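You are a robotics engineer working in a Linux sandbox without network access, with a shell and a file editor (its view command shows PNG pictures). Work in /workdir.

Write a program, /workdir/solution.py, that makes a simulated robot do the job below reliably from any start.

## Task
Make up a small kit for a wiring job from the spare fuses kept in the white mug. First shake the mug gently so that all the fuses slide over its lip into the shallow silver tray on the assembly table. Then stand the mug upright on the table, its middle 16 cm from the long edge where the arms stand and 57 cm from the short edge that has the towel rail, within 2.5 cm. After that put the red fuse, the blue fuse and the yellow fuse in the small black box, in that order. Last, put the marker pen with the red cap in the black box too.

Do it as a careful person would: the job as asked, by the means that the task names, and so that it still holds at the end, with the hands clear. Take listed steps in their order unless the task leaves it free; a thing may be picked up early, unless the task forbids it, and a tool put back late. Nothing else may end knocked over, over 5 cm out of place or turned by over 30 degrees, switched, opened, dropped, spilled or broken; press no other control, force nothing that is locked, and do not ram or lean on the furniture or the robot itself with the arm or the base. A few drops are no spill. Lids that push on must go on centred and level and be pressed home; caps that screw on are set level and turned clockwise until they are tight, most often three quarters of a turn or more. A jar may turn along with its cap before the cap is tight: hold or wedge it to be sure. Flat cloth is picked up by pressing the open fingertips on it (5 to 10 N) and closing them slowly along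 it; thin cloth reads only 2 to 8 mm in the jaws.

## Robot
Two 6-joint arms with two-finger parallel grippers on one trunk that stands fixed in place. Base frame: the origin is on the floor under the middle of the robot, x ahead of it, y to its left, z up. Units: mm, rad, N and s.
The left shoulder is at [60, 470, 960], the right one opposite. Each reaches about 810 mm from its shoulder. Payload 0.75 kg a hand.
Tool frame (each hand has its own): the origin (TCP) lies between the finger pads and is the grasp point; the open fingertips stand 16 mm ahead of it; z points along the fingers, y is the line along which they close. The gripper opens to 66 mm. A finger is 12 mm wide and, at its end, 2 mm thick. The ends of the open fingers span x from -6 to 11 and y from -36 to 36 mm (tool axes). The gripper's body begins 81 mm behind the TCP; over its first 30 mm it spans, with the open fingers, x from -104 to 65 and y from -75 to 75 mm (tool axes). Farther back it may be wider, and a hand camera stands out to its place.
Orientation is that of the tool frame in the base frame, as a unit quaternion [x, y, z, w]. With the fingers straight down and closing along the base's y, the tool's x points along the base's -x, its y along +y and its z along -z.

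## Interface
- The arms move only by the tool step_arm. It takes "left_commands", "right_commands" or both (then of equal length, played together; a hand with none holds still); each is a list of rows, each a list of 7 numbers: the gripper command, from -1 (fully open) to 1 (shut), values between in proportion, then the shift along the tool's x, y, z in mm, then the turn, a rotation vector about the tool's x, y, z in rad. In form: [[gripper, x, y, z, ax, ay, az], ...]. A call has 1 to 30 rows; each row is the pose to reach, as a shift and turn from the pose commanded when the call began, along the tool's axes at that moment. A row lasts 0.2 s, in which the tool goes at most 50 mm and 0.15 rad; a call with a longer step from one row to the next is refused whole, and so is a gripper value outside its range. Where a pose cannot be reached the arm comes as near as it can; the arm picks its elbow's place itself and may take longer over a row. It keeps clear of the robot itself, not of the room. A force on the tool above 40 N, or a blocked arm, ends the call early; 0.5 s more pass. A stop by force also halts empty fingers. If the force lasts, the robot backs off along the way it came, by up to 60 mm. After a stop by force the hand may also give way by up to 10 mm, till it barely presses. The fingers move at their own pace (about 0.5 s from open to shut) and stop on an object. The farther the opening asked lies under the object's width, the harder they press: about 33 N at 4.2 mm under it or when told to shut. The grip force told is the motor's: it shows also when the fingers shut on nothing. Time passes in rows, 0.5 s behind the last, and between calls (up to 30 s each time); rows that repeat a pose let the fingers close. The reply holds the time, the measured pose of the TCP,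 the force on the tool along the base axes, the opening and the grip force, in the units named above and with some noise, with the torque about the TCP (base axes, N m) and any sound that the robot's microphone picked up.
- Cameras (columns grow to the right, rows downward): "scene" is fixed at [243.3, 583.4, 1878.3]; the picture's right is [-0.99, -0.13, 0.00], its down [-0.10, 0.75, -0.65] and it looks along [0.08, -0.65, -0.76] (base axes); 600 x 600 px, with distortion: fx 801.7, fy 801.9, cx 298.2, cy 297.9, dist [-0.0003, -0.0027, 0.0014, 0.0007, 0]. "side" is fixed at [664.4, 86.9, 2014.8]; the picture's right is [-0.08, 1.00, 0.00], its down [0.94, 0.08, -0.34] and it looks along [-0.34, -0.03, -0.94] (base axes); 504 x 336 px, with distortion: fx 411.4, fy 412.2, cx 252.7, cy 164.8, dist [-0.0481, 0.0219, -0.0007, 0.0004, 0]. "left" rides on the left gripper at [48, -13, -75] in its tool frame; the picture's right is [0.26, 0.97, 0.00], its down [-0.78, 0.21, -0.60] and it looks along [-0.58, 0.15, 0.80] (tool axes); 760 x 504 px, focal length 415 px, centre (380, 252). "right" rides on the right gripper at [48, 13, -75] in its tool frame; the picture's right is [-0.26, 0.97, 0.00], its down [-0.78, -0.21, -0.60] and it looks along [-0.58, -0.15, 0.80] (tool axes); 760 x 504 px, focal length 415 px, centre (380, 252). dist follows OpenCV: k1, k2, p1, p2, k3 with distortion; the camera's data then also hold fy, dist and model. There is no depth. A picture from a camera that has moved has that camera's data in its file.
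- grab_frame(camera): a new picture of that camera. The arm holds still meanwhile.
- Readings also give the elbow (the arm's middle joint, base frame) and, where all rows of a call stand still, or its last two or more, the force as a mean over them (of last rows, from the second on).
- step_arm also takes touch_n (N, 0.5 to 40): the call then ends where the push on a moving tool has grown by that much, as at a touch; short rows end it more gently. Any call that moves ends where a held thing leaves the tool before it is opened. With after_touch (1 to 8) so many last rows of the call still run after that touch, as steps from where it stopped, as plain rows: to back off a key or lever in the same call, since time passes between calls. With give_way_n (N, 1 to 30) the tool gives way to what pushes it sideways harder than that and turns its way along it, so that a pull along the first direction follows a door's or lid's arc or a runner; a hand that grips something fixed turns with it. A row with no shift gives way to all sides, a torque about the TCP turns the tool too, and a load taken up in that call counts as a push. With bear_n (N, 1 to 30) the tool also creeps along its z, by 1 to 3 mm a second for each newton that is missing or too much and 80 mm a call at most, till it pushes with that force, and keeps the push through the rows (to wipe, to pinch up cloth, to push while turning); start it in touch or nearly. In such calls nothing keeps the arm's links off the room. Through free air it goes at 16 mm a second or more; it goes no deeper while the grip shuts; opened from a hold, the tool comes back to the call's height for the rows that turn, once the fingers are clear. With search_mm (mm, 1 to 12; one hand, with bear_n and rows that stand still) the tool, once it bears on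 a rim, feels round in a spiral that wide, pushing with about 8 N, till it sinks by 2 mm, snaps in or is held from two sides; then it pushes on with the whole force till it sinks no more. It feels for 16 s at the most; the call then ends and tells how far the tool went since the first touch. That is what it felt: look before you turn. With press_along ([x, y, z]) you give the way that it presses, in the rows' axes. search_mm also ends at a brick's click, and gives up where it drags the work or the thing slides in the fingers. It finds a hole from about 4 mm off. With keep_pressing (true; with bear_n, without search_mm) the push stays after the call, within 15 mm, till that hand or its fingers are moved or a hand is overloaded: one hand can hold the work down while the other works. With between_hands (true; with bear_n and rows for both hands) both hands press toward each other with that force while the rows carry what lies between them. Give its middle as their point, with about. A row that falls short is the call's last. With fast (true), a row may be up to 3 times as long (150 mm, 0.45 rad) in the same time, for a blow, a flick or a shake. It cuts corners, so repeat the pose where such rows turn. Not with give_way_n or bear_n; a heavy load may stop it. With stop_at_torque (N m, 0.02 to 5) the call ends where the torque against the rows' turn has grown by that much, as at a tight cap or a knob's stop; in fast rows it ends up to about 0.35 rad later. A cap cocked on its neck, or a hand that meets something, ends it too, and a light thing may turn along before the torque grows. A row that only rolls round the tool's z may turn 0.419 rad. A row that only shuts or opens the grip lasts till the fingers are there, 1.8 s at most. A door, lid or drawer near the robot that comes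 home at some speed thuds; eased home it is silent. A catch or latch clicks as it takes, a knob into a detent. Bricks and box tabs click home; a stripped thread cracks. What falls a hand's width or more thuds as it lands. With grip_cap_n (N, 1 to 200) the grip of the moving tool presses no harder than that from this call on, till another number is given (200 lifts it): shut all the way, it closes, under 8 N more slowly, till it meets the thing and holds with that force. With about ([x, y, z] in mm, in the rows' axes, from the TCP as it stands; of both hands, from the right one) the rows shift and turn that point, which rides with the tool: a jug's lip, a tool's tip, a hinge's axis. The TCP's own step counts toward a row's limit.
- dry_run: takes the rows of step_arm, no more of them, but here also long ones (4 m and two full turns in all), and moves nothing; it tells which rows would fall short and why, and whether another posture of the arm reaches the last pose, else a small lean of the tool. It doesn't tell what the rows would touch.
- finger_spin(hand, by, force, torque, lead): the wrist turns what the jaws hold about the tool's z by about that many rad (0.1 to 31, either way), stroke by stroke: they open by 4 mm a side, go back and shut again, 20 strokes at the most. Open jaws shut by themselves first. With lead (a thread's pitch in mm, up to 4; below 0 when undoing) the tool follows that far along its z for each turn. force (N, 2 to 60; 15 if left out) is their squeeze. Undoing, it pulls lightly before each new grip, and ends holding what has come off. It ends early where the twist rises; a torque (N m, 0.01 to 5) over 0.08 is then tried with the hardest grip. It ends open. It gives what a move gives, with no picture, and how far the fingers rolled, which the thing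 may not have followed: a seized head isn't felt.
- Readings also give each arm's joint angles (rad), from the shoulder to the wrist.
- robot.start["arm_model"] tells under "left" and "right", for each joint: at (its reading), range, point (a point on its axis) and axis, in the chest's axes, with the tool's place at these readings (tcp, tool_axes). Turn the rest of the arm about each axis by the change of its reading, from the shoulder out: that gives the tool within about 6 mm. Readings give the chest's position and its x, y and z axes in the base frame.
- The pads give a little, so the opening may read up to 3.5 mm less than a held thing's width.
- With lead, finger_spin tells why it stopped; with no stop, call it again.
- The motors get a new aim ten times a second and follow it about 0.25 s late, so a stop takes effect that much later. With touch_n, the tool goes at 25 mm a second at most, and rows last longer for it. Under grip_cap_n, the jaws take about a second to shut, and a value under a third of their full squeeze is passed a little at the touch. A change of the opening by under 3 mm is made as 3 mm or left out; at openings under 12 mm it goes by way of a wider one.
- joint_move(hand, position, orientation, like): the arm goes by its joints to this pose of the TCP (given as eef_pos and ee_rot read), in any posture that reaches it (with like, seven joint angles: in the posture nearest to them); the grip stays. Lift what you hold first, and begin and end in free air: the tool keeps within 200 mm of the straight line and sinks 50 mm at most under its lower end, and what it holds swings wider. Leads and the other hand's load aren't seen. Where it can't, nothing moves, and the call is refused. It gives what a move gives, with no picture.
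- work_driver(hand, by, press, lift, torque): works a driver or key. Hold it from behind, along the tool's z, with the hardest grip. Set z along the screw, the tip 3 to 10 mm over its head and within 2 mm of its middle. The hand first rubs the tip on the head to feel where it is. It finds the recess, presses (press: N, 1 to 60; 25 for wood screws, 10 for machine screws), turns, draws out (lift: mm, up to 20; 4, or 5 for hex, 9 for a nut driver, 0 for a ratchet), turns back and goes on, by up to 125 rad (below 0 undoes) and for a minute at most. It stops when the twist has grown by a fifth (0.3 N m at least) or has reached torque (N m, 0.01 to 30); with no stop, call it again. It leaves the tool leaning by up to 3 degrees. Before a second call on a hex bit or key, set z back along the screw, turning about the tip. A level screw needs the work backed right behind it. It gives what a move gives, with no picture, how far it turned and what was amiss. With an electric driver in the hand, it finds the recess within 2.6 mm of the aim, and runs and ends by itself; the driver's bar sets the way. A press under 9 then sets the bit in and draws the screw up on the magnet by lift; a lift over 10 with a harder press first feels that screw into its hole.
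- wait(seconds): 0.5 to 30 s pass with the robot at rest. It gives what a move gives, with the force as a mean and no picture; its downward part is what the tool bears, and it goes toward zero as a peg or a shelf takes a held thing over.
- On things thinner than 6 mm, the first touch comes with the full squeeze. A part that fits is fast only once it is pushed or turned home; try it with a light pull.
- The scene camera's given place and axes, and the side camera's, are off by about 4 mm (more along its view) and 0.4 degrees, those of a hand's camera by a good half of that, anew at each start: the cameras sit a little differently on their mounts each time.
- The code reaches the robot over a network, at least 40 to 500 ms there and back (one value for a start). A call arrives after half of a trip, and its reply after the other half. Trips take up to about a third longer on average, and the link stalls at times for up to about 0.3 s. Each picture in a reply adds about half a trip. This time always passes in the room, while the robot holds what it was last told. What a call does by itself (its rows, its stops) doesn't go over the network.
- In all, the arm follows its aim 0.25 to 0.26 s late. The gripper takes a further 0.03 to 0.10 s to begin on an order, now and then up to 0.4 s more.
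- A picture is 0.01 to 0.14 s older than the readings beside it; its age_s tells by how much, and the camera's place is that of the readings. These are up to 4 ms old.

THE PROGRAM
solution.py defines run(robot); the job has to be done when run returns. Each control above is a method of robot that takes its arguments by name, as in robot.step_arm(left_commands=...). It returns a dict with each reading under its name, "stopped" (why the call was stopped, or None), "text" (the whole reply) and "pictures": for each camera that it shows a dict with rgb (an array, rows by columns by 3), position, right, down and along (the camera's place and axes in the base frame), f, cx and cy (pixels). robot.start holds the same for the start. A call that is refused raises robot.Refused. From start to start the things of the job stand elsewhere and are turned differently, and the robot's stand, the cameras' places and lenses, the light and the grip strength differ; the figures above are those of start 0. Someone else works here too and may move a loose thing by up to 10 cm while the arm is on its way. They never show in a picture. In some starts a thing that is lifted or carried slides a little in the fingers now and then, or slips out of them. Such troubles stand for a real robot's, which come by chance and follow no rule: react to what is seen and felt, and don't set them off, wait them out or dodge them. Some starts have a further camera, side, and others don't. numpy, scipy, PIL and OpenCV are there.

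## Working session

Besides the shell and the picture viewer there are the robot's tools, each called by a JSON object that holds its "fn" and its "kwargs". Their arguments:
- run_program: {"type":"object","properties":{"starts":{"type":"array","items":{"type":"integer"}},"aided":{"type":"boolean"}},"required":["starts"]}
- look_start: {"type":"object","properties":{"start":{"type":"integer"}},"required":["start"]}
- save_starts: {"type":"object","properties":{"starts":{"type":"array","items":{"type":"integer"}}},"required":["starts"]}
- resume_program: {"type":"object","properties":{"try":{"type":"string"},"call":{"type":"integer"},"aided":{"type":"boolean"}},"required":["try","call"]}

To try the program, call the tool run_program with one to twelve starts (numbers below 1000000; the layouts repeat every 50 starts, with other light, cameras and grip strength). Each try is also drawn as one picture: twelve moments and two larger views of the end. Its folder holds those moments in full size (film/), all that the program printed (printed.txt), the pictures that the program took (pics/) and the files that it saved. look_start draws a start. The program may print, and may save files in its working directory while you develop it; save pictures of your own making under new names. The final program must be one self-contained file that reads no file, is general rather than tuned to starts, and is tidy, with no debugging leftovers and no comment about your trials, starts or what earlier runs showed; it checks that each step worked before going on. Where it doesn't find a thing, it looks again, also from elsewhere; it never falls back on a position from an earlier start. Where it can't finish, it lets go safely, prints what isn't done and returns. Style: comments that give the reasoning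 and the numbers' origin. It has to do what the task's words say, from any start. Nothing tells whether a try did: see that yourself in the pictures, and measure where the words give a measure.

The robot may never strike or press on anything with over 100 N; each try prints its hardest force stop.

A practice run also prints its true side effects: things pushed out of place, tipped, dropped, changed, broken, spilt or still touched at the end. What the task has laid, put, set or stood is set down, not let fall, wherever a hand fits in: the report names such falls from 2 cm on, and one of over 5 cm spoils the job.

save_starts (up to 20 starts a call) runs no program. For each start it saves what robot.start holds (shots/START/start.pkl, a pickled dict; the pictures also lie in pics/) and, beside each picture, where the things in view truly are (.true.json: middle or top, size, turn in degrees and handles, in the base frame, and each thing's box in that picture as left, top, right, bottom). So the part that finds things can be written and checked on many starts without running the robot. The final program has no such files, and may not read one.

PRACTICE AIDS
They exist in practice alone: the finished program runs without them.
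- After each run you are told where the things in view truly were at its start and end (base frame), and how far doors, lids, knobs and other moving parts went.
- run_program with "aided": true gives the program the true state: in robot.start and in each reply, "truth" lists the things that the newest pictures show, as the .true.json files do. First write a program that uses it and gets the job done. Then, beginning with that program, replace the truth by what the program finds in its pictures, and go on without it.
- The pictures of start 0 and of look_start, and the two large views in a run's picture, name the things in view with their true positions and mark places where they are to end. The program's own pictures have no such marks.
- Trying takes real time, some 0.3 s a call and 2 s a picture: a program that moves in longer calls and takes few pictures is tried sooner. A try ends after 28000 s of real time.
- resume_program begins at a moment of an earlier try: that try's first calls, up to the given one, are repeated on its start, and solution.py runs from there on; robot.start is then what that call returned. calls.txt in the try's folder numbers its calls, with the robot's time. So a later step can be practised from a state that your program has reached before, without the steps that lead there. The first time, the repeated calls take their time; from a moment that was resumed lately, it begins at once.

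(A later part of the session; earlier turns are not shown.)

```bash
cd /workdir; cat src/20_vision.py; cat dev/spy.py dev/lg.sh dev/fm.py dev/rl.py dev/ed.py dev/build.sh
```

```text
# ------------------------------------------------------------------------- matching outlines

# What a mark on a shape asks of its pixel: an edge, or a colour. A negative kind asks for its absence.
EDGE, DARK, WHITE, WARM, RED, BLUE, YELLOW = range(7)
FUSES = {"red fuse": RED, "blue fuse": BLUE, "yellow fuse": YELLOW}    # in the task's order
LOOSE = (*FUSES, "pen")                       # these may lie any way; the rest stand upright
BINS = 12                                     # edge directions are told apart in steps of 15 degrees
NEUTRAL = 0.4                                 # a hidden mark counts as much as one on clutter


class Fit(namedtuple("Fit", "place heading tilt quality seen score", defaults=(0 * UP, 0, 0, 0))):
    """A shape found in a view, with how well the marks in view fit (0 to 1), their share of all
    marks, and both as one score. The tilt (a rotation vector) is a fuse's or the pen's own; for a
    thing that stands on the table it is the camera's error."""

    @property
    def axes(self):
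        return rot(self.tilt) @ rot(self.heading * UP)


def line(points, spacing=8.0, radius=0.0, facing=(0, 0, 0), kind=EDGE, weight=1.0):
    """Marks along a polyline, as rows of point, tangent, facing, radius, kind and weight."""
    points = np.array(points, float)
    steps = length(np.diff(points, axis=0))
    ends = np.r_[0, np.cumsum(steps)]
    count = max(1, round(ends[-1] / spacing))
    marks = []
    for along in (np.arange(count) + 0.5) * ends[-1] / count:
        i = np.searchsorted(ends, along) - 1
        tangent = (points[i + 1] - points[i]) / steps[i]
        marks.append([*(points[i] + tangent * (along - ends[i])), *tangent, *facing, radius, kind, weight])
    return np.array(marks)


def tube(points, radius, spacing=8.0, **more):
    """Both outlines of a round bar."""
    return np.vstack([line(points, spacing, side * radius, **more) for side in (-1, 1)])


def ring(radius, height, count=24, outward=False, **more):
    """A level circle; one that faces outward shows on its near side only."""
    marks = line([radius * flat(a) + height * UP for a in np.linspace(0, 2 * np.pi, 5 * count + 1)],
                 2 * np.pi * radius / count, **more)
    marks[:, 6:8] = outward * marks[:, :2]
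    return marks


def open_box(size):
    """Rim, foot and floor edges of a tray; the lower ones show from one side only."""
    marks = []
    for quarter in range(4):
        out, along = flat(quarter * np.pi / 2), flat((quarter + 1) * np.pi / 2)
        half = (abs(along) @ size / 2 - WALL) * along
        for inset, height, facing, weight in ((0, size[2], 0, 1), (WALL, size[2], 0, 1),
                                              (0, 0, 1, 0.5), (WALL, FLOOR, -1, 0.5)):
            middle = (abs(out) @ size / 2 - inset) * out + height * UP
            marks.append(line([middle - half, middle + half], 14, facing=facing * out, weight=weight))
    return np.vstack(marks)


def fuse_shape(colour):
    """A chamfered slab shows the outer outline of a round bar laid along its rim."""
    x, y, _ = FUSE_BODY / 2 - 4.2
    rim = [(x, y, 0), (x, -y, 0), (-x, -y, 0), (-x, y, 0), (x, y, 0)]
    blades = [line([(x, 11, 0), (x, 10 + BLADE, 0), (x + 7.5, 10 + BLADE, 0), (x + 7.5, 11, 0)], 3, weight=0.5)
              for x in (-11.5, 4)]
    return np.vstack([line(rim, 2.5, 4.2), line(rim, 2.5, 3, kind=colour), line(rim, 2.5, 5.7, kind=-colour), *blades])


def pen_shape():
    """From its +x end: the red cap, a black band, the white barrel and a short red plug."""
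    bands = [line([(x, radius * np.sin(a), radius * np.cos(a)) for a in np.linspace(-1, 1, 7)], 4)
             for x, radius in ((67, 7.5), (21, 9), (17.5, 8.5), (-60, 8.3), (-67, 7))]
    return np.vstack([*bands, tube([(22, 0, 0), (64, 0, 0)], 9, 6), tube([(-60, 0, 0), (18, 0, 0)], 8.3, weight=0.7),
                      line([(25, 0, 8), (63, 0, 8)], kind=RED, weight=3),
                      tube([(26, 0, 0), (64, 0, 0)], 15, 20, kind=-RED),
                      line([(-64, 0, 7), (-63, 0, 7)], kind=RED, weight=2),
                      line([(-54, 0, 8), (14, 0, 8)], 12, kind=WHITE, weight=1.5)])


SHAPES = {
    **{name: fuse_shape(colour) for name, colour in FUSES.items()},
    "tray": open_box(TRAY_SIZE),
    "box": np.vstack([open_box(BOX_SIZE), ring(45, 50, 12, kind=DARK, weight=2)]),
    "mug": np.vstack([ring(39.5, 95), ring(35.3, 94.5, weight=0.5), ring(38, 2, outward=True),
                      tube([(0, 0, 5), (0, 0, 85)], MUG_RADIUS, 7), tube(HANDLE, 4.5, 6),
                      line(HANDLE, kind=WHITE), ring(37, 94, 12, kind=WHITE, weight=2)]),
    "pen": pen_shape(),
    # The table lies toward +x of its long edge and toward -y of the short edge with the towel rail.
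    # Its top is warmer in colour than the floor.
    "edge": line([(0, -500, 0), (0, 500, 0)]),
    "corner": np.vstack([line([(0, -200, 0), (0, 0, 0), (200, 0, 0)], 5),
                         line([(15, -200, 0), (15, -15, 0), (100, -15, 0)], 10, kind=WARM),
                         line([(-30, -200, 0), (-30, 15, 0), (25, 15, 0)], 10, kind=-WARM)]),
}


class View:
    """A picture with its camera, prepared for matching shapes against it."""

    def __init__(self, picture, hand=None):
        """`hand` is the TCP, the axes and the opening of the hand that carries the camera."""
        self.rgb = np.ascontiguousarray(picture["rgb"])
        self.eye = np.array(picture["position"], float)
        self.axes = np.array([picture["right"], picture["down"], picture["along"]], float)
        self.focal = np.array([picture["f"], picture.get("fy", picture["f"])], np.float32)
        self.middle = np.array([picture["cx"], picture["cy"]], np.float32)
        if "dist" in picture:
            lens = np.vstack([np.c_[np.diag(self.focal), self.middle], UP])
            self.rgb = cv2.undistort(self.rgb, lens, np.array(picture["dist"], float))
        self.open = np.zeros(self.rgb.shape[:2], np.uint8)
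        self.open[2:-2, 2:-2] = 1
        self.on_hand, self.pivot = bool(hand), hand[0] if hand else self.eye
        for finger in finger_corners(hand[2]) if hand else ():
            for i in range(3):
                self.cover(self.pivot + finger[i:i + 2].reshape(-1, 3) @ hand[1].T)
        # In logarithms, contrasts and colours don't depend on the brightness; 12 keeps grain down.
        self.logs = np.log(cv2.GaussianBlur(self.rgb.astype(np.float32), (0, 0), 0.8) + 12)
        self.gaps = self.edge_gaps()
        red, green, blue = np.moveaxis(self.logs, 2, 0)
        light = np.exp(self.logs.mean(axis=2)) - 12
        self.colours = np.array([
            0 * light, ramp(light, 95, 55), ramp(light, 100, 160) * ramp(np.ptp(self.logs, axis=2), 0.45, 0.25),
            ramp(red - blue, -0.25, 0.5), ramp(red - green - abs(green - blue), 0.2, 0.65),
            ramp(blue - red, 0.15, 0.55), ramp(green - blue, 0.35, 0.8)])

    def pixels(self, points):
        seen = (points - self.eye) @ self.axes.T
        return seen[..., :2] / np.maximum(seen[..., 2:], 1) * self.focal + self.middle

    def on_level(self, pixels, height):
        """The points at this height that show at these pixels."""
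        rays = np.c_[(pixels - self.middle) / self.focal, np.ones(len(pixels))] @ self.axes
        return self.eye + rays * (height - self.eye[2]) / np.minimum(rays[:, 2:], -1e-3)

    def level(self, tilt):
        """Takes a tilt error that a fit has shown out of the camera's pose."""
        self.eye, self.axes = self.pivot + rot(-tilt) @ (self.eye - self.pivot), self.axes @ rot(tilt)

    def cover(self, points, margin=5):
        """Marks the outline of these points as hidden."""
        hull = cv2.convexHull(np.clip(self.pixels(points), -8000, 8000).astype(np.int32))
        cv2.fillConvexPoly(self.open, hull, 0)
        cv2.polylines(self.open, [hull], True, 0, 2 * margin)

    def paint_over(self, colour, place):
        """Fills in a fuse's white label from its coloured border. From aside only an L of that shows,
        which is made whole by mirroring it through the middle of its longest chord."""
        _, patches = cv2.connectedComponents((self.colours[colour] * self.open > 0.6).astype(np.uint8))
        pixels = np.argwhere(patches)[:, ::-1]
        pixels = pixels[length(self.on_level(pixels, place[2]) - place) < 28]
        if len(pixels):
            patch = patches[pixels[:, 1], pixels[:, 0]]
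            hull = cv2.convexHull(pixels[patch == np.bincount(patch).argmax()])[:, 0]
            i, j = divmod(length(hull[:, None] - hull).argmax(), len(hull))
            whole = cv2.convexHull(np.vstack([hull, hull[i] + hull[j] - hull]))
            cv2.fillConvexPoly(self.colours[colour], whole if cv2.contourArea(whole) > 1.2 * cv2.contourArea(hull) else hull, 1)

    def edge_gaps(self):
        """For each direction, every pixel's distance to the nearest edge that runs that way."""
        slopes = [cv2.Sobel(self.logs, cv2.CV_32F, *order) for order in ((1, 0), (0, 1))]
        strength = np.hypot(*slopes)
        best = strength.argmax(axis=2)[..., None]
        dx, dy = ((1000 * np.take_along_axis(slope, best, 2)[..., 0]).astype(np.int16) for slope in slopes)
        level = 1000 * max(0.12, 2.5 * np.median(strength.max(axis=2)))    # well over the grain
        edges = (cv2.Canny(dx, dy, 0.6 * level, level, L2gradient=True) > 0) & (self.open > 0)
        direction = np.arctan2(dx, -dy) * BINS / np.pi
        others = (~edges | (abs(wrap(direction - k, BINS)) > 1) for k in range(BINS))
        return np.array([cv2.distanceTransform(other.astype(np.uint8), cv2.DIST_L2, 3) for other in others])

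    def match(self, marks, places, axes, slack):
        """For each pose, how well the marks fit to within `slack` mm, and the share of them in view."""
        marks = marks.astype(np.float32)
        axes = (self.axes @ axes).astype(np.float32)
        at, tangent, facing = (np.moveaxis(axes @ marks[:, i:i + 3].T, 1, 0) for i in (0, 3, 6))
        origins = ((places - self.eye) @ self.axes.T).astype(np.float32)
        at = at + origins.T[..., None]
        seen = (facing * at).sum(axis=0) <= 0
        kind, weight = marks[:, 10].astype(int), marks[:, 11] / marks[:, 11].sum()
        if marks[:, 9].any():    # move such marks from the bar's axis to where the line of sight grazes it
            radius = np.outer(-np.sign((axes[..., 2] * origins).sum(axis=1)), marks[:, 9])    # from below, sides swap
            side = np.cross(tangent, at, axis=0)
            square = (side * side).sum(axis=0) + 1
            at = (at + np.cross(tangent, side, axis=0) * radius ** 2 / square
                  + side * radius * np.sqrt(np.maximum(1 - radius ** 2 / square, 0.1) / square))
        depth = np.maximum(at[2], 1)
        x, y = at[0] / depth, at[1] / depth
        rows, columns = self.open.shape
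        u = np.clip(x * self.focal[0] + self.middle[0], 0, columns - 1).astype(int)
        v = np.clip(y * self.focal[1] + self.middle[1], 0, rows - 1).astype(int)
        seen &= (self.open[v, u] > 0) & (depth > 1)
        direction = np.arctan2(tangent[1] - y * tangent[2], tangent[0] - x * tangent[2])
        gap = self.gaps[np.rint(direction * BINS / np.pi).astype(int) % BINS, v, u]
        fit = np.where(kind == EDGE, 1 / (1 + (gap / (0.7 + slack * self.focal[0] / depth)) ** 2),
                       abs(self.colours[abs(kind), v, u] - (kind < 0)))
        return np.where(seen, fit, NEUTRAL) @ weight, seen @ weight

    def quality(self, marks, place, axes, slack):
        """The same for one pose, counting only the marks in view."""
        (fit,), (seen,) = self.match(marks, place[None], axes[None], slack)
        return NEUTRAL + (fit - NEUTRAL) / max(seen, 0.1), seen


def climb(score, start, spread, slacks, count=400):
    """Cross-entropy search for the best score near `start`; `spread` holds the first steps as rows."""
    best = start
    for slack in slacks:
        tries = np.vstack([best, start + RANDOM.normal(size=(count, len(spread))) @ spread])
        elite = tries[np.argsort(-score(tries, slack))[:count // 6]]
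        best, spread = elite[0], (elite - start) / np.sqrt(len(elite))
        start = elite.mean(axis=0)
    return best


def refine(view, name, guess, shift=10.0, turn=6 * DEGREE, lift=5.0, tilt=2.5 * DEGREE, room=None, rough=False):
    """Fits a shape near `guess`, which may be off by about the amounts given.

    A hand's camera is truly tilted about the TCP, which makes standing things seem to lean. That
    tilt is fitted along, and the place returned is where the TCP must read to be at the thing.
    Fuses and the pen may truly lean; a fuse stays within its `room`, and hardly higher than on
    another. A `rough` guess comes from a search: it is only climbed from, and counts as more
    likely to lie flat than to lean as guessed.
    """
    marks, loose, free = SHAPES[name], name in LOOSE, float(view.on_hand)
    pivot, likely_tilt = guess.place if loose else view.pivot, 0 * UP if rough else guess.tilt
    start = np.r_[pivot + rot(guess.tilt) @ (guess.place - pivot), guess.heading, guess.tilt[:2]]
    scales = np.array([shift, shift, free * lift, turn, free * tilt, free * tilt])
    spread = np.vstack([np.diag(np.minimum(scales * [1, 1, 1, 1, 1.5, 1.5], [3, 3, 2, 0.15, 0.25, 0.25])),
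                        np.r_[free * 0.025 * (guess.place - view.eye), 0, 0, 0]])

    def unpack(tries):
        tilts = tries[:, 4:] @ np.eye(2, 3)
        places = tries[:, :3] if loose else pivot + turned(rot(-tilts), tries[:, :3] - pivot)
        return places, tilts, rot(tilts) @ rot(tries[:, 3:4] * UP)

    def score(tries, slack):
        places, tilts, axes = unpack(tries)
        errors = np.c_[(places - guess.place) / [shift, shift, lift], (tries[:, 3] - guess.heading) / turn,
                       length(tilts - likely_tilt) / tilt]
        doubt = np.log1p(errors ** 2 / 2).sum(axis=1)
        if room:
            corners = places[:, None] + outline(name) @ np.swapaxes(axes, 1, 2)
            height = corners[..., 2].min(axis=1) - (room.middle[2] - room.half[2])
            doubt += np.maximum([gap(room, corners).max(axis=1) - 5, -height - 1, (height - FUSE_BODY[2]) / 3], 0).sum(axis=0)
        return view.match(marks, tries[:, :3], axes, slack)[0] - 0.012 * doubt

    tries = start[None] if rough else start + RANDOM.normal(size=(2000, 6)) * scales
    slacks = np.geomspace(3, 0.5, 16 if free else 8) * (0.5 if name in FUSES else 1)
    tops = np.array([climb(score, one, spread, slacks) for one in tries[np.argsort(-score(tries, slacks[0]))[:4]]])
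    best = tops[[score(tops, 2 * slacks[-1]).argmax()]]
    places, tilts, axes = unpack(best)
    quality, seen = view.quality(marks, best[0, :3], axes[0], 2 * slacks[-1])
    if name in FUSES:    # they differ in nothing but colour
        quality = min(quality, 0.4 + view.quality(marks[marks[:, 10] > 0], best[0, :3], axes[0], 1)[0])
    return Fit(places[0], best[0, 3], tilts[0], quality, seen, score(best, 2 * slacks[-1])[0])
< truncated lines 258-263 >
...1, 0.3)):
        scores = [view.match(SHAPES[name][::step], part[:, :3], rot(part[:, 4:]) @ rot(part[:, 3:4] * UP), slack)[0]
                  for part in np.array_split(tries, len(tries) // 2000 + 1)]
        tries = tries[np.argsort(-np.concatenate(scores))[:max(200, int(share * len(tries)))]]
    fits = []
    while len(tries) and len(fits) < keep:
        guess = Fit(tries[0, :3], tries[0, 3], tries[0, 4:])
        fits.append(refine(view, name, guess, 30, 30 * DEGREE, rough=True, **doubts))
        apart = tries - tries[0]
        tries = tries[(length(apart[:, :2]) > 14) | (abs(wrap(apart[:, 3])) > 0.3) | (length(apart[:, 4:]) > 0.3)]
    return max(fits, key=lambda fit: fit.score)


def find_fuse(view, name, room):
    """The fuse of this colour that rests on the floor of `room`, if its colour shows there at all."""
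    floor, (rows, columns) = room.middle[2] - room.half[2], view.open.shape
    pixels = grid(range(0, columns, 3), range(0, rows, 3)).astype(int)
    points = view.on_level(pixels, floor + FUSE_BODY[2])
    colour = (view.colours[FUSES[name]] * view.open)[pixels[:, 1], pixels[:, 0]] * (gap(room, points) < 15)
    strongest = np.argsort(-colour)[:600]
    points, colour = points[strongest], np.maximum(colour[strongest] - 0.4, 0)
    if colour.sum() < 1:
        return None
    near = length(points[:, None] - points) < 20
    middle = np.average(points, axis=0, weights=colour * near[(near @ colour).argmax()])
    view.paint_over(FUSES[name], middle)
    fits = []
    for lean, ways in ((0, 1), (30, 6), (60, 8), (90, 10)):    # from lying flat to standing on edge
        x, y, heading, way = grid(range(-8, 9, 4), range(-8, 9, 4), range(0, 360, 20), np.arange(ways) * 360 / ways).T
        tilts = lean * DEGREE * flat(way * DEGREE)
        lowest = ((rot(tilts) @ rot(np.outer(heading * DEGREE, UP)))[:, 2] @ outline(name).T).min(axis=1, keepdims=True)
        places = view.on_level(view.pixels(middle[None]), floor - lowest) + np.c_[x, y, 0 * x]
        fits.append(search(view, name, places, heading * DEGREE, tilts, 1.5, 3, lift=3.0, tilt=6 * DEGREE, room=room))
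    return max(fits, key=lambda fit: fit.score)


def find_long_edge(view):
    """The table's near edge. The stand has edges along it, but no straight metre lies farther out."""
    tries = grid(np.arange(150, 520, 2), [0], [TABLE], np.arange(-10, 10, 0.25) * DEGREE)
    fit, seen = view.match(SHAPES["edge"], tries[:, :3], rot(tries[:, 3:] * UP), 1.5)
    quality = NEUTRAL + (fit - NEUTRAL) / np.maximum(seen, 0.4)
    quality *= abs(tries[:, 3] - tries[quality.argmax(), 3]) < 0.8 * DEGREE    # they are all parallel
    outermost = tries[quality > 0.72 * quality.max(), 0].max()
    best = np.argmax(quality * (tries[:, 0] > outermost - 12))
    return Fit(tries[best, :3], tries[best, 3], quality=quality[best])


def mount_error(picture, tcp, axes, opening):
    """How far the fingers show from where they should (tool axes), and the score of that fit."""
    marks = []
    for tip, root in finger_corners(opening)[:, :2]:
        marks += [line([tip[0], tip[1]], 2), line([tip[0], root[0]], 4), line([tip[2], root[2]], 4)]
    view, marks = View(picture), np.vstack(marks)

    def score(shifts, slack):
        fit = view.match(marks, tcp + shifts @ axes.T, np.tile(axes, (len(shifts), 1, 1)), slack)[0]
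        return fit - 0.001 * length(shifts) ** 2

    shift = climb(score, np.zeros(3), 2.5 * np.eye(3), np.geomspace(2, 0.2, 10))
    return shift, score(shift[None], 0.3)[0]


# ======================= DEV ONLY =======================
import pickle as _pk, time as _tm, builtins as _bi, traceback as _tb
np.set_printoptions(precision=1, suppress=True, linewidth=250)
_S = dict(T={}, depth=0, clock=0, n=0, log=[], txt=None, setbacks=[], ind=0)
def _say(*a):
    if _S['txt'] is None: _S['txt'] = open('log.txt', 'w')
    _bi.print('%6.1f' % _S['clock'], ' ' * _S['ind'], *a, file=_S['txt'], flush=True)
def print(*a):
    _say('PRINT', *a)
    if a[0] == 'Setback:': _S['setbacks'].append('%.0f' % _S['clock'])
    else: _bi.print(*[str(x)[:50] for x in a], 'setbacks', len(_S['setbacks']))
def _truth(items):
    T = _S['T']; fs = []
    for o in items:
        n = o['name'] if o['name'] != 'parts tray' else ('tray' if o['size'][2] < 40 else 'box')
        n = 'pen' if n == 'marker pen' else n
        if n == 'fuse': fs.append(o); continue
        if n in ('tray', 'box', 'pen', 'mug') and n in T and n not in [a.held for a in _S['job'].arms] and n not in _S.get('was', ()):
            if np.abs(np.subtract(T[n]['centre'], o['centre'])).max() > 3: _say('MOVED', n, T[n]['centre'], T[n]['yaw'], '->', o['centre'], o['yaw'], o['tilt'])
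        T[n] = o
    T['fuses'] = fs; _S['was'] = [a.held for a in _S['job'].arms] if 'job' in _S else []
def _true_fit(n, near=None):
    T = _S['T']
    if n == 'corner' and 'assembly table' in T:
        top = T['assembly table']['top']; return Fit(np.array([top[0] - 412, top[1] + 923, 920.]), 0.), 0
    if n in FUSES:
        if not T.get('fuses'): return None
        c = near.place + 6 * near.axes[:, 1]; o = min(T['fuses'], key=lambda o: length(o['centre'] - c))
        return Fit(np.array(o['centre']) - 6 * near.axes[:, 1], np.radians(o['yaw'])), o['tilt']
    if n not in T: return None
    o = T[n]; a = np.radians(o['yaw']); c = np.array(o['centre'], float)
    if n == 'mug': c -= 19 * flat(a)
    return Fit(np.array([c[0], c[1], c[2] if n == 'pen' else c[2] - o['size'][2] / 2]), a), o['tilt']
class _Spy:
    def __init__(s, r): s.r = r; s.start = r.start; s.Refused = r.Refused; s.calls = 0
    def step_arm(s, **k):
        r = s.r.step_arm(**k); _S['clock'] = r['clock']; s.calls += 1
        h = 'left' if 'left_commands' in k else 'right'
        extra = [l for l in r['text'].split('\n') if not l.startswith(('left', 'right', 'chest', 'clock', 'stopped', 'truth'))]
        _say('.%d' % s.calls, h[0], len(k[h + '_commands']), np.array(r[h + '_eef_pos']), 'F', np.round(r[h + '_contact_force']), 'w', r[h + '_width'], r[h + '_grasp_force'], 'J', np.round(np.array(r[h + '_joint angles'])[[1, 3, 5]] * 100).astype(int), (r['stopped'] or '')[:60], extra or '')
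        return r
    def grab_frame(s, camera):
        r = s.r.grab_frame(camera=camera); s.calls += 1
        if 'truth' in r: _truth(r['truth'])
        _say('.%d' % s.calls, 'PIC', camera)
        return r
def _draw(view, name, fit, path):
    im = np.ascontiguousarray(view.rgb[..., ::-1]).copy()
    cs, _ = cv2.findContours(view.open, cv2.RETR_LIST, cv2.CHAIN_APPROX_SIMPLE); cv2.drawContours(im, cs, -1, (255, 0, 255), 1)
    R = fit.axes; o = fit.place if name in LOOSE else view.pivot + rot(fit.tilt) @ (fit.place - view.pivot)
    for m in SHAPES[name]:
        P = o + R @ m[:3]; t = R @ m[3:6]; c = P - view.eye
        if (R @ m[6:9]) @ c > 0 or m[10]: continue
        s = np.cross(t, c); d = length(s); s /= d; r = m[9]
        P = P + np.cross(t, s) * r * r / d + s * r * np.sqrt(max(0, 1 - r * r / d / d))
        if (P - view.eye) @ view.axes[2] < 5: continue
        a, b = (np.clip(view.pixels(np.array([P - 1.2 * t, P + 1.2 * t])) - 0.5, -3000, 3000) * 16).astype(int)
        cv2.line(im, tuple(a), tuple(b), (0, 255, 0), 1, cv2.LINE_AA, 4)
    cv2.putText(im, path + ' %s q%.2f' % (name, fit.quality), (4, 20), 0, 0.7, (0, 255, 255), 2)
    cv2.imwrite(path + '.jpg', im)
def _wrap_fit(f):
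    def g(view, name, *a, **k):
        _S['depth'] += 1; t = _tm.process_time()
        try: fit = f(view, name, *a, **k)
        finally: _S['depth'] -= 1
        if _S['depth'] == 0:
            if fit is None: _say('   ', f.__name__, name, None); return fit
            _S['n'] += 1; tf = _true_fit(name, fit)
            per = np.pi / 2 if name in FUSES else 2 * np.pi if name == 'mug' else np.pi
            err = 'ERR %s yaw %.1f ttilt %d' % (fit.place - tf[0].place, np.degrees(wrap(fit.heading - tf[0].heading, per)), tf[1]) if tf else ''
            _say('   #%d' % _S['n'], f.__name__, name, fit.place, 'h %.0f' % np.degrees(fit.heading), 'tilt', np.degrees(fit.tilt[:2]), 'q %.2f seen %.2f' % (fit.quality, fit.seen), err, '%.1fs' % (_tm.process_time() - t))
            _draw(view, name, fit, 'f%03d' % _S['n'])
            _S['log'].append(dict(n=_S['n'], f=f.__name__, name=name, png=cv2.imencode('.png', view.rgb)[1] if view is not _S.get('lastview') else None, open=np.packbits(view.open), eye=view.eye, axes=view.axes, focal=view.focal, middle=view.middle,
                                  pivot=view.pivot, on_hand=view.on_hand, fit=tuple(fit), args=[tuple(x) if isinstance(x, tuple) else x for x in a if not callable(x) and not (isinstance(x, np.ndarray) and x.size > 500)], kw={n: tuple(x) if isinstance(x, tuple) else x for n, x in k.items()}, T=dict(_S['T']),
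                                  things={n: tuple(x) for n, x in _S['job'].things.items()}))
            _S['lastview'] = view
        return fit
    return g
refine, search, find_fuse = map(_wrap_fit, (refine, search, find_fuse))
def _short(x):
    if isinstance(x, Arm): return x.side
    if isinstance(x, Plan): return 'Plan(%.1f at %s h %.0f p %.0f open %.0f)' % (x.cost, x.place, np.degrees(heading_of(x.axes[:, 1])) - 90, np.degrees(np.arcsin(np.clip(-x.axes[2, 2], -1, 1))), x.opening)
    if isinstance(x, (View, Fit)): return '_'
    if isinstance(x, (tuple, list)): return ' '.join(map(_short, x))
    if isinstance(x, np.ndarray) and x.ndim > 1: return '[]'
    if isinstance(x, (float, np.floating)): return '%.1f' % x
    return str(x)
def _wrap(cls, n, enter=True):
    f = getattr(cls, n)
    def g(s, *a, **k):
        if enter: _say(n, _short(a))
        _S['ind'] += 1
        try: r = f(s, *a, **k)
        finally: _S['ind'] -= 1
        if r is not None and n not in ('locate', 'view_from'): _say(n, '=', _short(r), ('| off %s' % (s.place - a[0])) if n == 'press' else '')
        if n == 'settle': _say('settled', s.place - a[0], '%.1f' % np.degrees(length(rotvec(s.axes.T @ a[1]))), np.round(s.trail * 1000).astype(int).tolist())
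        if n == 'take_mug' or n == 'check_grip' or (n == 'swing_mug'):
            arm = r if n == 'take_mug' else a[0]
            if arm.held: p, R = arm.load_pose(); _say('   LOAD', arm.held, p + (R @ [19, 0, 47.5] if arm.held == 'mug' else 0), 'tilt %.1f' % np.degrees(np.arccos(R[2, 2])), 'true(last pic)', {k: _S['T'].get(arm.held, {}).get(k) for k in ('centre', 'tilt', 'yaw')})
        if n == 'fuses_in': _say('   TRUE fuses', [(o['centre'], o['yaw'], o['tilt']) for o in _S['T'].get('fuses', [])])
        return r
    setattr(cls, n, g)
for _n in 'recover steer survey locate fuses_in check_grip get_bearings mug_shift take_mug swing_mug set_mug_down pour stand_mug take put draw_out fetch_fuse find_lost box_up clear_away'.split(): _wrap(Job, _n)
for _n in 'grasp drop fingertip handle pour viewpoint'.split(): _wrap(Planner, _n, False)
for _n in 'press'.split(): _wrap(Arm, _n, False)
_wrap(Arm, 'fold'); _wrap(Job, 'mug_cost', False)
_stays = Job.tray_stays
def _stays2(s, arm, first):
    views = []; look = s.fixed_view
    s.fixed_view = lambda c: (views.append(look(c)), views[-1])[1]
    try: r = _stays(s, arm, first)
    finally: del s.fixed_view
    first = copy(first); first.open = views[0].open; fit = s.things['tray']
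    m = [v.quality(SHAPES['tray'], *pose_of('tray', fit), 1.5) for v in (first, views[0])]
    _S['n'] += 1; _draw(views[0], 'tray', fit, 'f%03d' % _S['n'])
    _say('   #%d' % _S['n'], 'tray_stays', r, 'seen %.2f drop %.2f' % (m[0][1], m[0][0] - m[1][0]), 'true mug', _S['T']['mug']['centre'], _S['T']['mug']['tilt'], 'read', arm.load_pose()[0] + arm.load_pose()[1] @ [19, 0, 47.5], 'fuses', [o['centre'] for o in _S['T']['fuses']])
    return r
Job.tray_stays = _stays2
_init = Job.__init__
def _init2(s, robot): _init(s, robot); _S['job'] = s
Job.__init__ = _init2
_run = run
def run(robot):
    if 'truth' in robot.start: _truth(robot.start['truth'])
    t = _tm.process_time()
    try: _run(_Spy(robot))
    except Exception: _say(_tb.format_exc()); _bi.print(_tb.format_exc()[-400:])
    finally:
        _pk.dump(_S['log'], open('fits.pkl', 'wb'))
        m, c = _true_fit('mug'), _true_fit('corner')
        if m and c: print('RESULT mug axis', (m[0].place - c[0].place - [160, -570, 0])[:2], 'cpu %.0f' % (_tm.process_time() - t))
#!/bin/bash
# lg.sh run from to [all]
awk -v a=${2:-0} -v b=${3:-99999} '$1+0>=a && $1+0<=b' /workdir/runs/$1/log.txt | { [ -n "$4" ] && cat || grep -v -E '^ *[0-9.]+ +\.[0-9]+ (l|r|PIC)|viewpoint =|locate |settled|survey '; } | sed -E 's/ +/ /g; s/\[ /[/g' | cut -c1-${W:-200}
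import sys,cv2,numpy as np
# fm.py cols scale run n n n ... [run n ...]   (n:z = zoom x2 round the fit)
cols,sc=int(sys.argv[1]),float(sys.argv[2]); ims=[]
for a in sys.argv[3:]:
    if 'start' in a: run=a; continue
    im=cv2.imread(f'/workdir/runs/{run}/f{int(a.split(":")[0]):03d}.jpg')
    if ':' in a:
        g=(im[...,1]>200)&(im[...,0]<90)&(im[...,2]<90); g[:30]=0; ys,xs=np.nonzero(g); c=np.clip([int(np.median(xs)),int(np.median(ys))],[190,126],[im.shape[1]-190,im.shape[0]-126]) if len(xs) else (380,252)
        top=im[:28,:400].copy(); im=cv2.resize(im[c[1]-126:c[1]+126,c[0]-190:c[0]+190],None,fx=2,fy=2,interpolation=cv2.INTER_CUBIC); im[:28,:400]=top
    ims.append(cv2.resize(im,None,fx=sc*min(1,504/im.shape[0]),fy=sc*min(1,504/im.shape[0]),interpolation=cv2.INTER_AREA))
H=max(i.shape[0] for i in ims);W=max(i.shape[1] for i in ims)
M=np.zeros((H*((len(ims)+cols-1)//cols),W*cols,3),np.uint8)
for k,i in enumerate(ims): M[k//cols*H:k//cols*H+i.shape[0],k%cols*W:k%cols*W+i.shape[1]]=i
cv2.imwrite('/workdir/v/a.png',M)
from lib import *
def fits(run):
    png=None
    for e in pickle.load(open(f'/workdir/runs/{run}/fits.pkl','rb')):
        if e['png'] is not None: png=e['png']
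        e['png']=png; e['things']={n:Fit(*x) for n,x in e['things'].items()}; e['fit']=Fit(*e['fit']); e['run']=run
        yield e
def view(e):
    rgb=cv2.imdecode(e['png'],1)
    v=View(dict(rgb=rgb,position=e['eye'],right=e['axes'][0],down=e['axes'][1],along=e['axes'][2],f=e['focal'][0],fy=e['focal'][1],cx=e['middle'][0],cy=e['middle'][1]))
    v.open=np.unpackbits(e['open'])[:v.open.size].reshape(v.open.shape).copy(); v.pivot,v.on_hand=e['pivot'],e['on_hand']; v.gaps=v.edge_gaps()
    return v
G,V,M,A,P,J=['/workdir/src/%s.py'%n for n in '10_geometry 20_vision 30_model 40_arm 50_plans 60_job'.split()]
H='/workdir/src/00_head.py'; SPY='/workdir/dev/spy.py'
def sub(path, old, new, count=1):
    s=open(path).read()
    assert s.count(old)>=1, (path, old)
    assert count!=1 or s.count(old)==1, (path, old, s.count(old))
    open(path,'w').write(s.replace(old,new))
def between(path, a, b, new):
    s=open(path).read(); i=s.index(a); j=s.index(b,i)
    open(path,'w').write(s[:i]+new+s[j:])
#!/bin/bash
# build.sh [dev]
cd /workdir; cat src/*.py > solution.py; [ "$1" = dev ] && cat dev/spy.py >> solution.py; python -c "import ast;ast.parse(open('/workdir/solution.py').read())" && wc -l solution.py
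```

```bash
cd /workdir; sed -n 254,266p src/20_vision.py; W=170 dev/lg.sh 018_start1 0 70 | head -40; python dev/fm.py 2 1 018_start1 5 6
```

```text
    quality, seen = view.quality(marks, best[0, :3], axes[0], 2 * slacks[-1])
    if name in FUSES:    # they differ in nothing but colour
        quality = min(quality, 0.4 + view.quality(marks[marks[:, 10] > 0], best[0, :3], axes[0], 1)[0])
    return Fit(places[0], best[0, 3], tilts[0], quality, seen, score(best, 2 * slacks[-1])[0])


def search(view, name, places, headings, tilts=0 * UP, slack=5.0, keep=5, **doubts):
    """Tries a shape at many poses, each a place, a heading and a tilt, and refines the best few."""
    tries = np.c_[places, headings, np.broadcast_to(tilts, places.shape)]
    for step, share in ((5 if len(tries) > 8000 else 1, 0.08), (1, 0.3)):
        scores = [view.match(SHAPES[name][::step], part[:, :3], rot(part[:, 4:]) @ rot(part[:, 3:4] * UP), slack)[0]
                  for part in np.array_split(tries, len(tries) // 2000 + 1)]
        tries = tries[np.argsort(-np.concatenate(scores))[:max(200, int(share * len(tries)))]]
 0.0 get_bearings 
 5.3 #1 search mug [434.6 32.7 920. ] h 178 tilt [0. 0.] q 0.78 seen 0.92 ERR [3.6 2.7 0.5] yaw -1.8 ttilt 0 1.6s
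 5.3 #2 search tray [481.2 -121.4 920. ] h 92 tilt [0. 0.] q 0.78 seen 0.83 ERR [4.2 0.6 0. ] yaw 0.1 ttilt 0 0.6s
 5.3 #3 search box [410.9 -347.3 920. ] h 73 tilt [0. 0.] q 0.75 seen 0.87 ERR [4.9 1.7 0.5] yaw -0.2 ttilt 0 0.7s
 5.3 #4 search pen [297.2 -156.5 929. ] h 276 tilt [0. 0.] q 0.85 seen 1.00 ERR [5.2 1.5 0. ] yaw 0.5 ttilt 0 1.7s
 14.2 #5 search corner [333.4 697. 919.1] h -5 tilt [-0.7 0.2] q 0.64 seen 0.98 ERR [63.4 97. -0.9] yaw -5.3 ttilt 0 0.5s
 18.0 #6 refine corner [342.2 693.5 917.4] h -5 tilt [0.5 2.5] q 0.81 seen 0.43 ERR [72.2 93.5 -2.6] yaw -5.1 ttilt 0 0.4s
 18.0 get_bearings = True 
 18.0 pour 
 18.0 mug_shift 
 22.1 #7 search mug [434.5 32.8 920. ] h 178 tilt [0. 0.] q 0.77 seen 0.92 ERR [3.5 2.8 0.5] yaw -1.7 ttilt 0 1.5s
 22.1 #8 search tray [481.7 -121.8 920. ] h 91 tilt [0. 0.] q 0.79 seen 0.83 ERR [4.7 0.2 0. ] yaw -0.9 ttilt 0 0.8s
 22.1 mug_shift = [10.5 90.5 0. ] 
 22.1 take_mug [10.5 90.5 0. ]
 22.1 handle = Plan(0.0 at [362.6 36.7 977. ] h -92 p 30 open 28) 
 22.1 pour = [] 14.5 
 22.1 mug_cost = 14.5 
 22.1 handle = Plan(0.0 at [362.5 33.3 977. ] h 88 p 30 open 28) 
 22.1 pour = [] 6.1 
 22.1 mug_cost = 6.1 
 30.5 #9 search mug [432.8 26.8 918.5] h 183 tilt [-2.6 -1. ] q 0.77 seen 0.92 ERR [1.8 -3.2 -1. ] yaw 2.6 ttilt 0 1.2s
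 30.5 handle = Plan(0.0 at [361. 21.8 975.5] h -267 p 30 open 28) 
 30.5 steer right mug Plan(0.0 at [361. 21.8 975.5] h -267 p 30 open 28) 80 40
 39.1 #10 refine mug [420.7 35.8 919.5] h 183 tilt [-1.1 0.2] q 0.82 seen 0.50 ERR [-10.3 5.8 0. ] yaw 3.0 ttilt 0 0.9s
 43.1 #11 refine mug [422.3 36.5 921.5] h 183 tilt [-1. 0.1] q 0.89 seen 0.31 ERR [-8.7 6.5 2. ] yaw 3.0 ttilt 0 0.8s
 43.1 steer = [350.5 30.9 978.5] [] 
 53.1 press = 0.0 | off [-0.2 -0.5 -0.9]
 58.7 check_grip right _
 58.7 #12 refine mug [423.5 35.1 965.3] h -176 tilt [0.8 4.4] q 0.86 seen 0.20 ERR [-2.5 0.4 1.8] yaw 1.6 ttilt 8 0.8s
 58.7 LOAD mug [403.5 34. 1008.8] tilt 4.4 true(last pic) {'centre': [407.0, 34.0, 1011.0], 'tilt': 8, 'yaw': -178.0}
 58.7 swing_mug right [471.7 129.1 0.1 0. 0. ] 12
 63.4 LOAD mug [412.4 125.2 1036.7] tilt 0.7 true(last pic) {'centre': [407.0, 34.0, 1011.0], 'tilt': 8, 'yaw': -178.0}
 63.4 take_mug = right 
 63.4 LOAD mug [412.4 125.2 1036.7] tilt 0.7 true(last pic) {'centre': [407.0, 34.0, 1011.0], 'tilt': 8, 'yaw': -178.0}
 63.4 pour = [] 6.2 
 63.4 swing_mug right [457.6 -82.2 -0.8 0. 1.5] 12
 68.9 LOAD mug [425.7 -42.4 1024.5] tilt 83.9 true(last pic) {'centre': [407.0, 34.0, 1011.0], 'tilt': 8, 'yaw': -178.0}
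 68.9 #13 tray_stays True seen 0.44 drop -0.01 true mug [431.0, -46.0, 1026.0] 85 read [425.7 -42.4 1024.5] fuses [[402.0, -28.0, 992.0], [424.0, -32.0, 993.0]]
 68.9 swing_mug right [458.1 -110.2 -0.8 0. 1.7] 4
```

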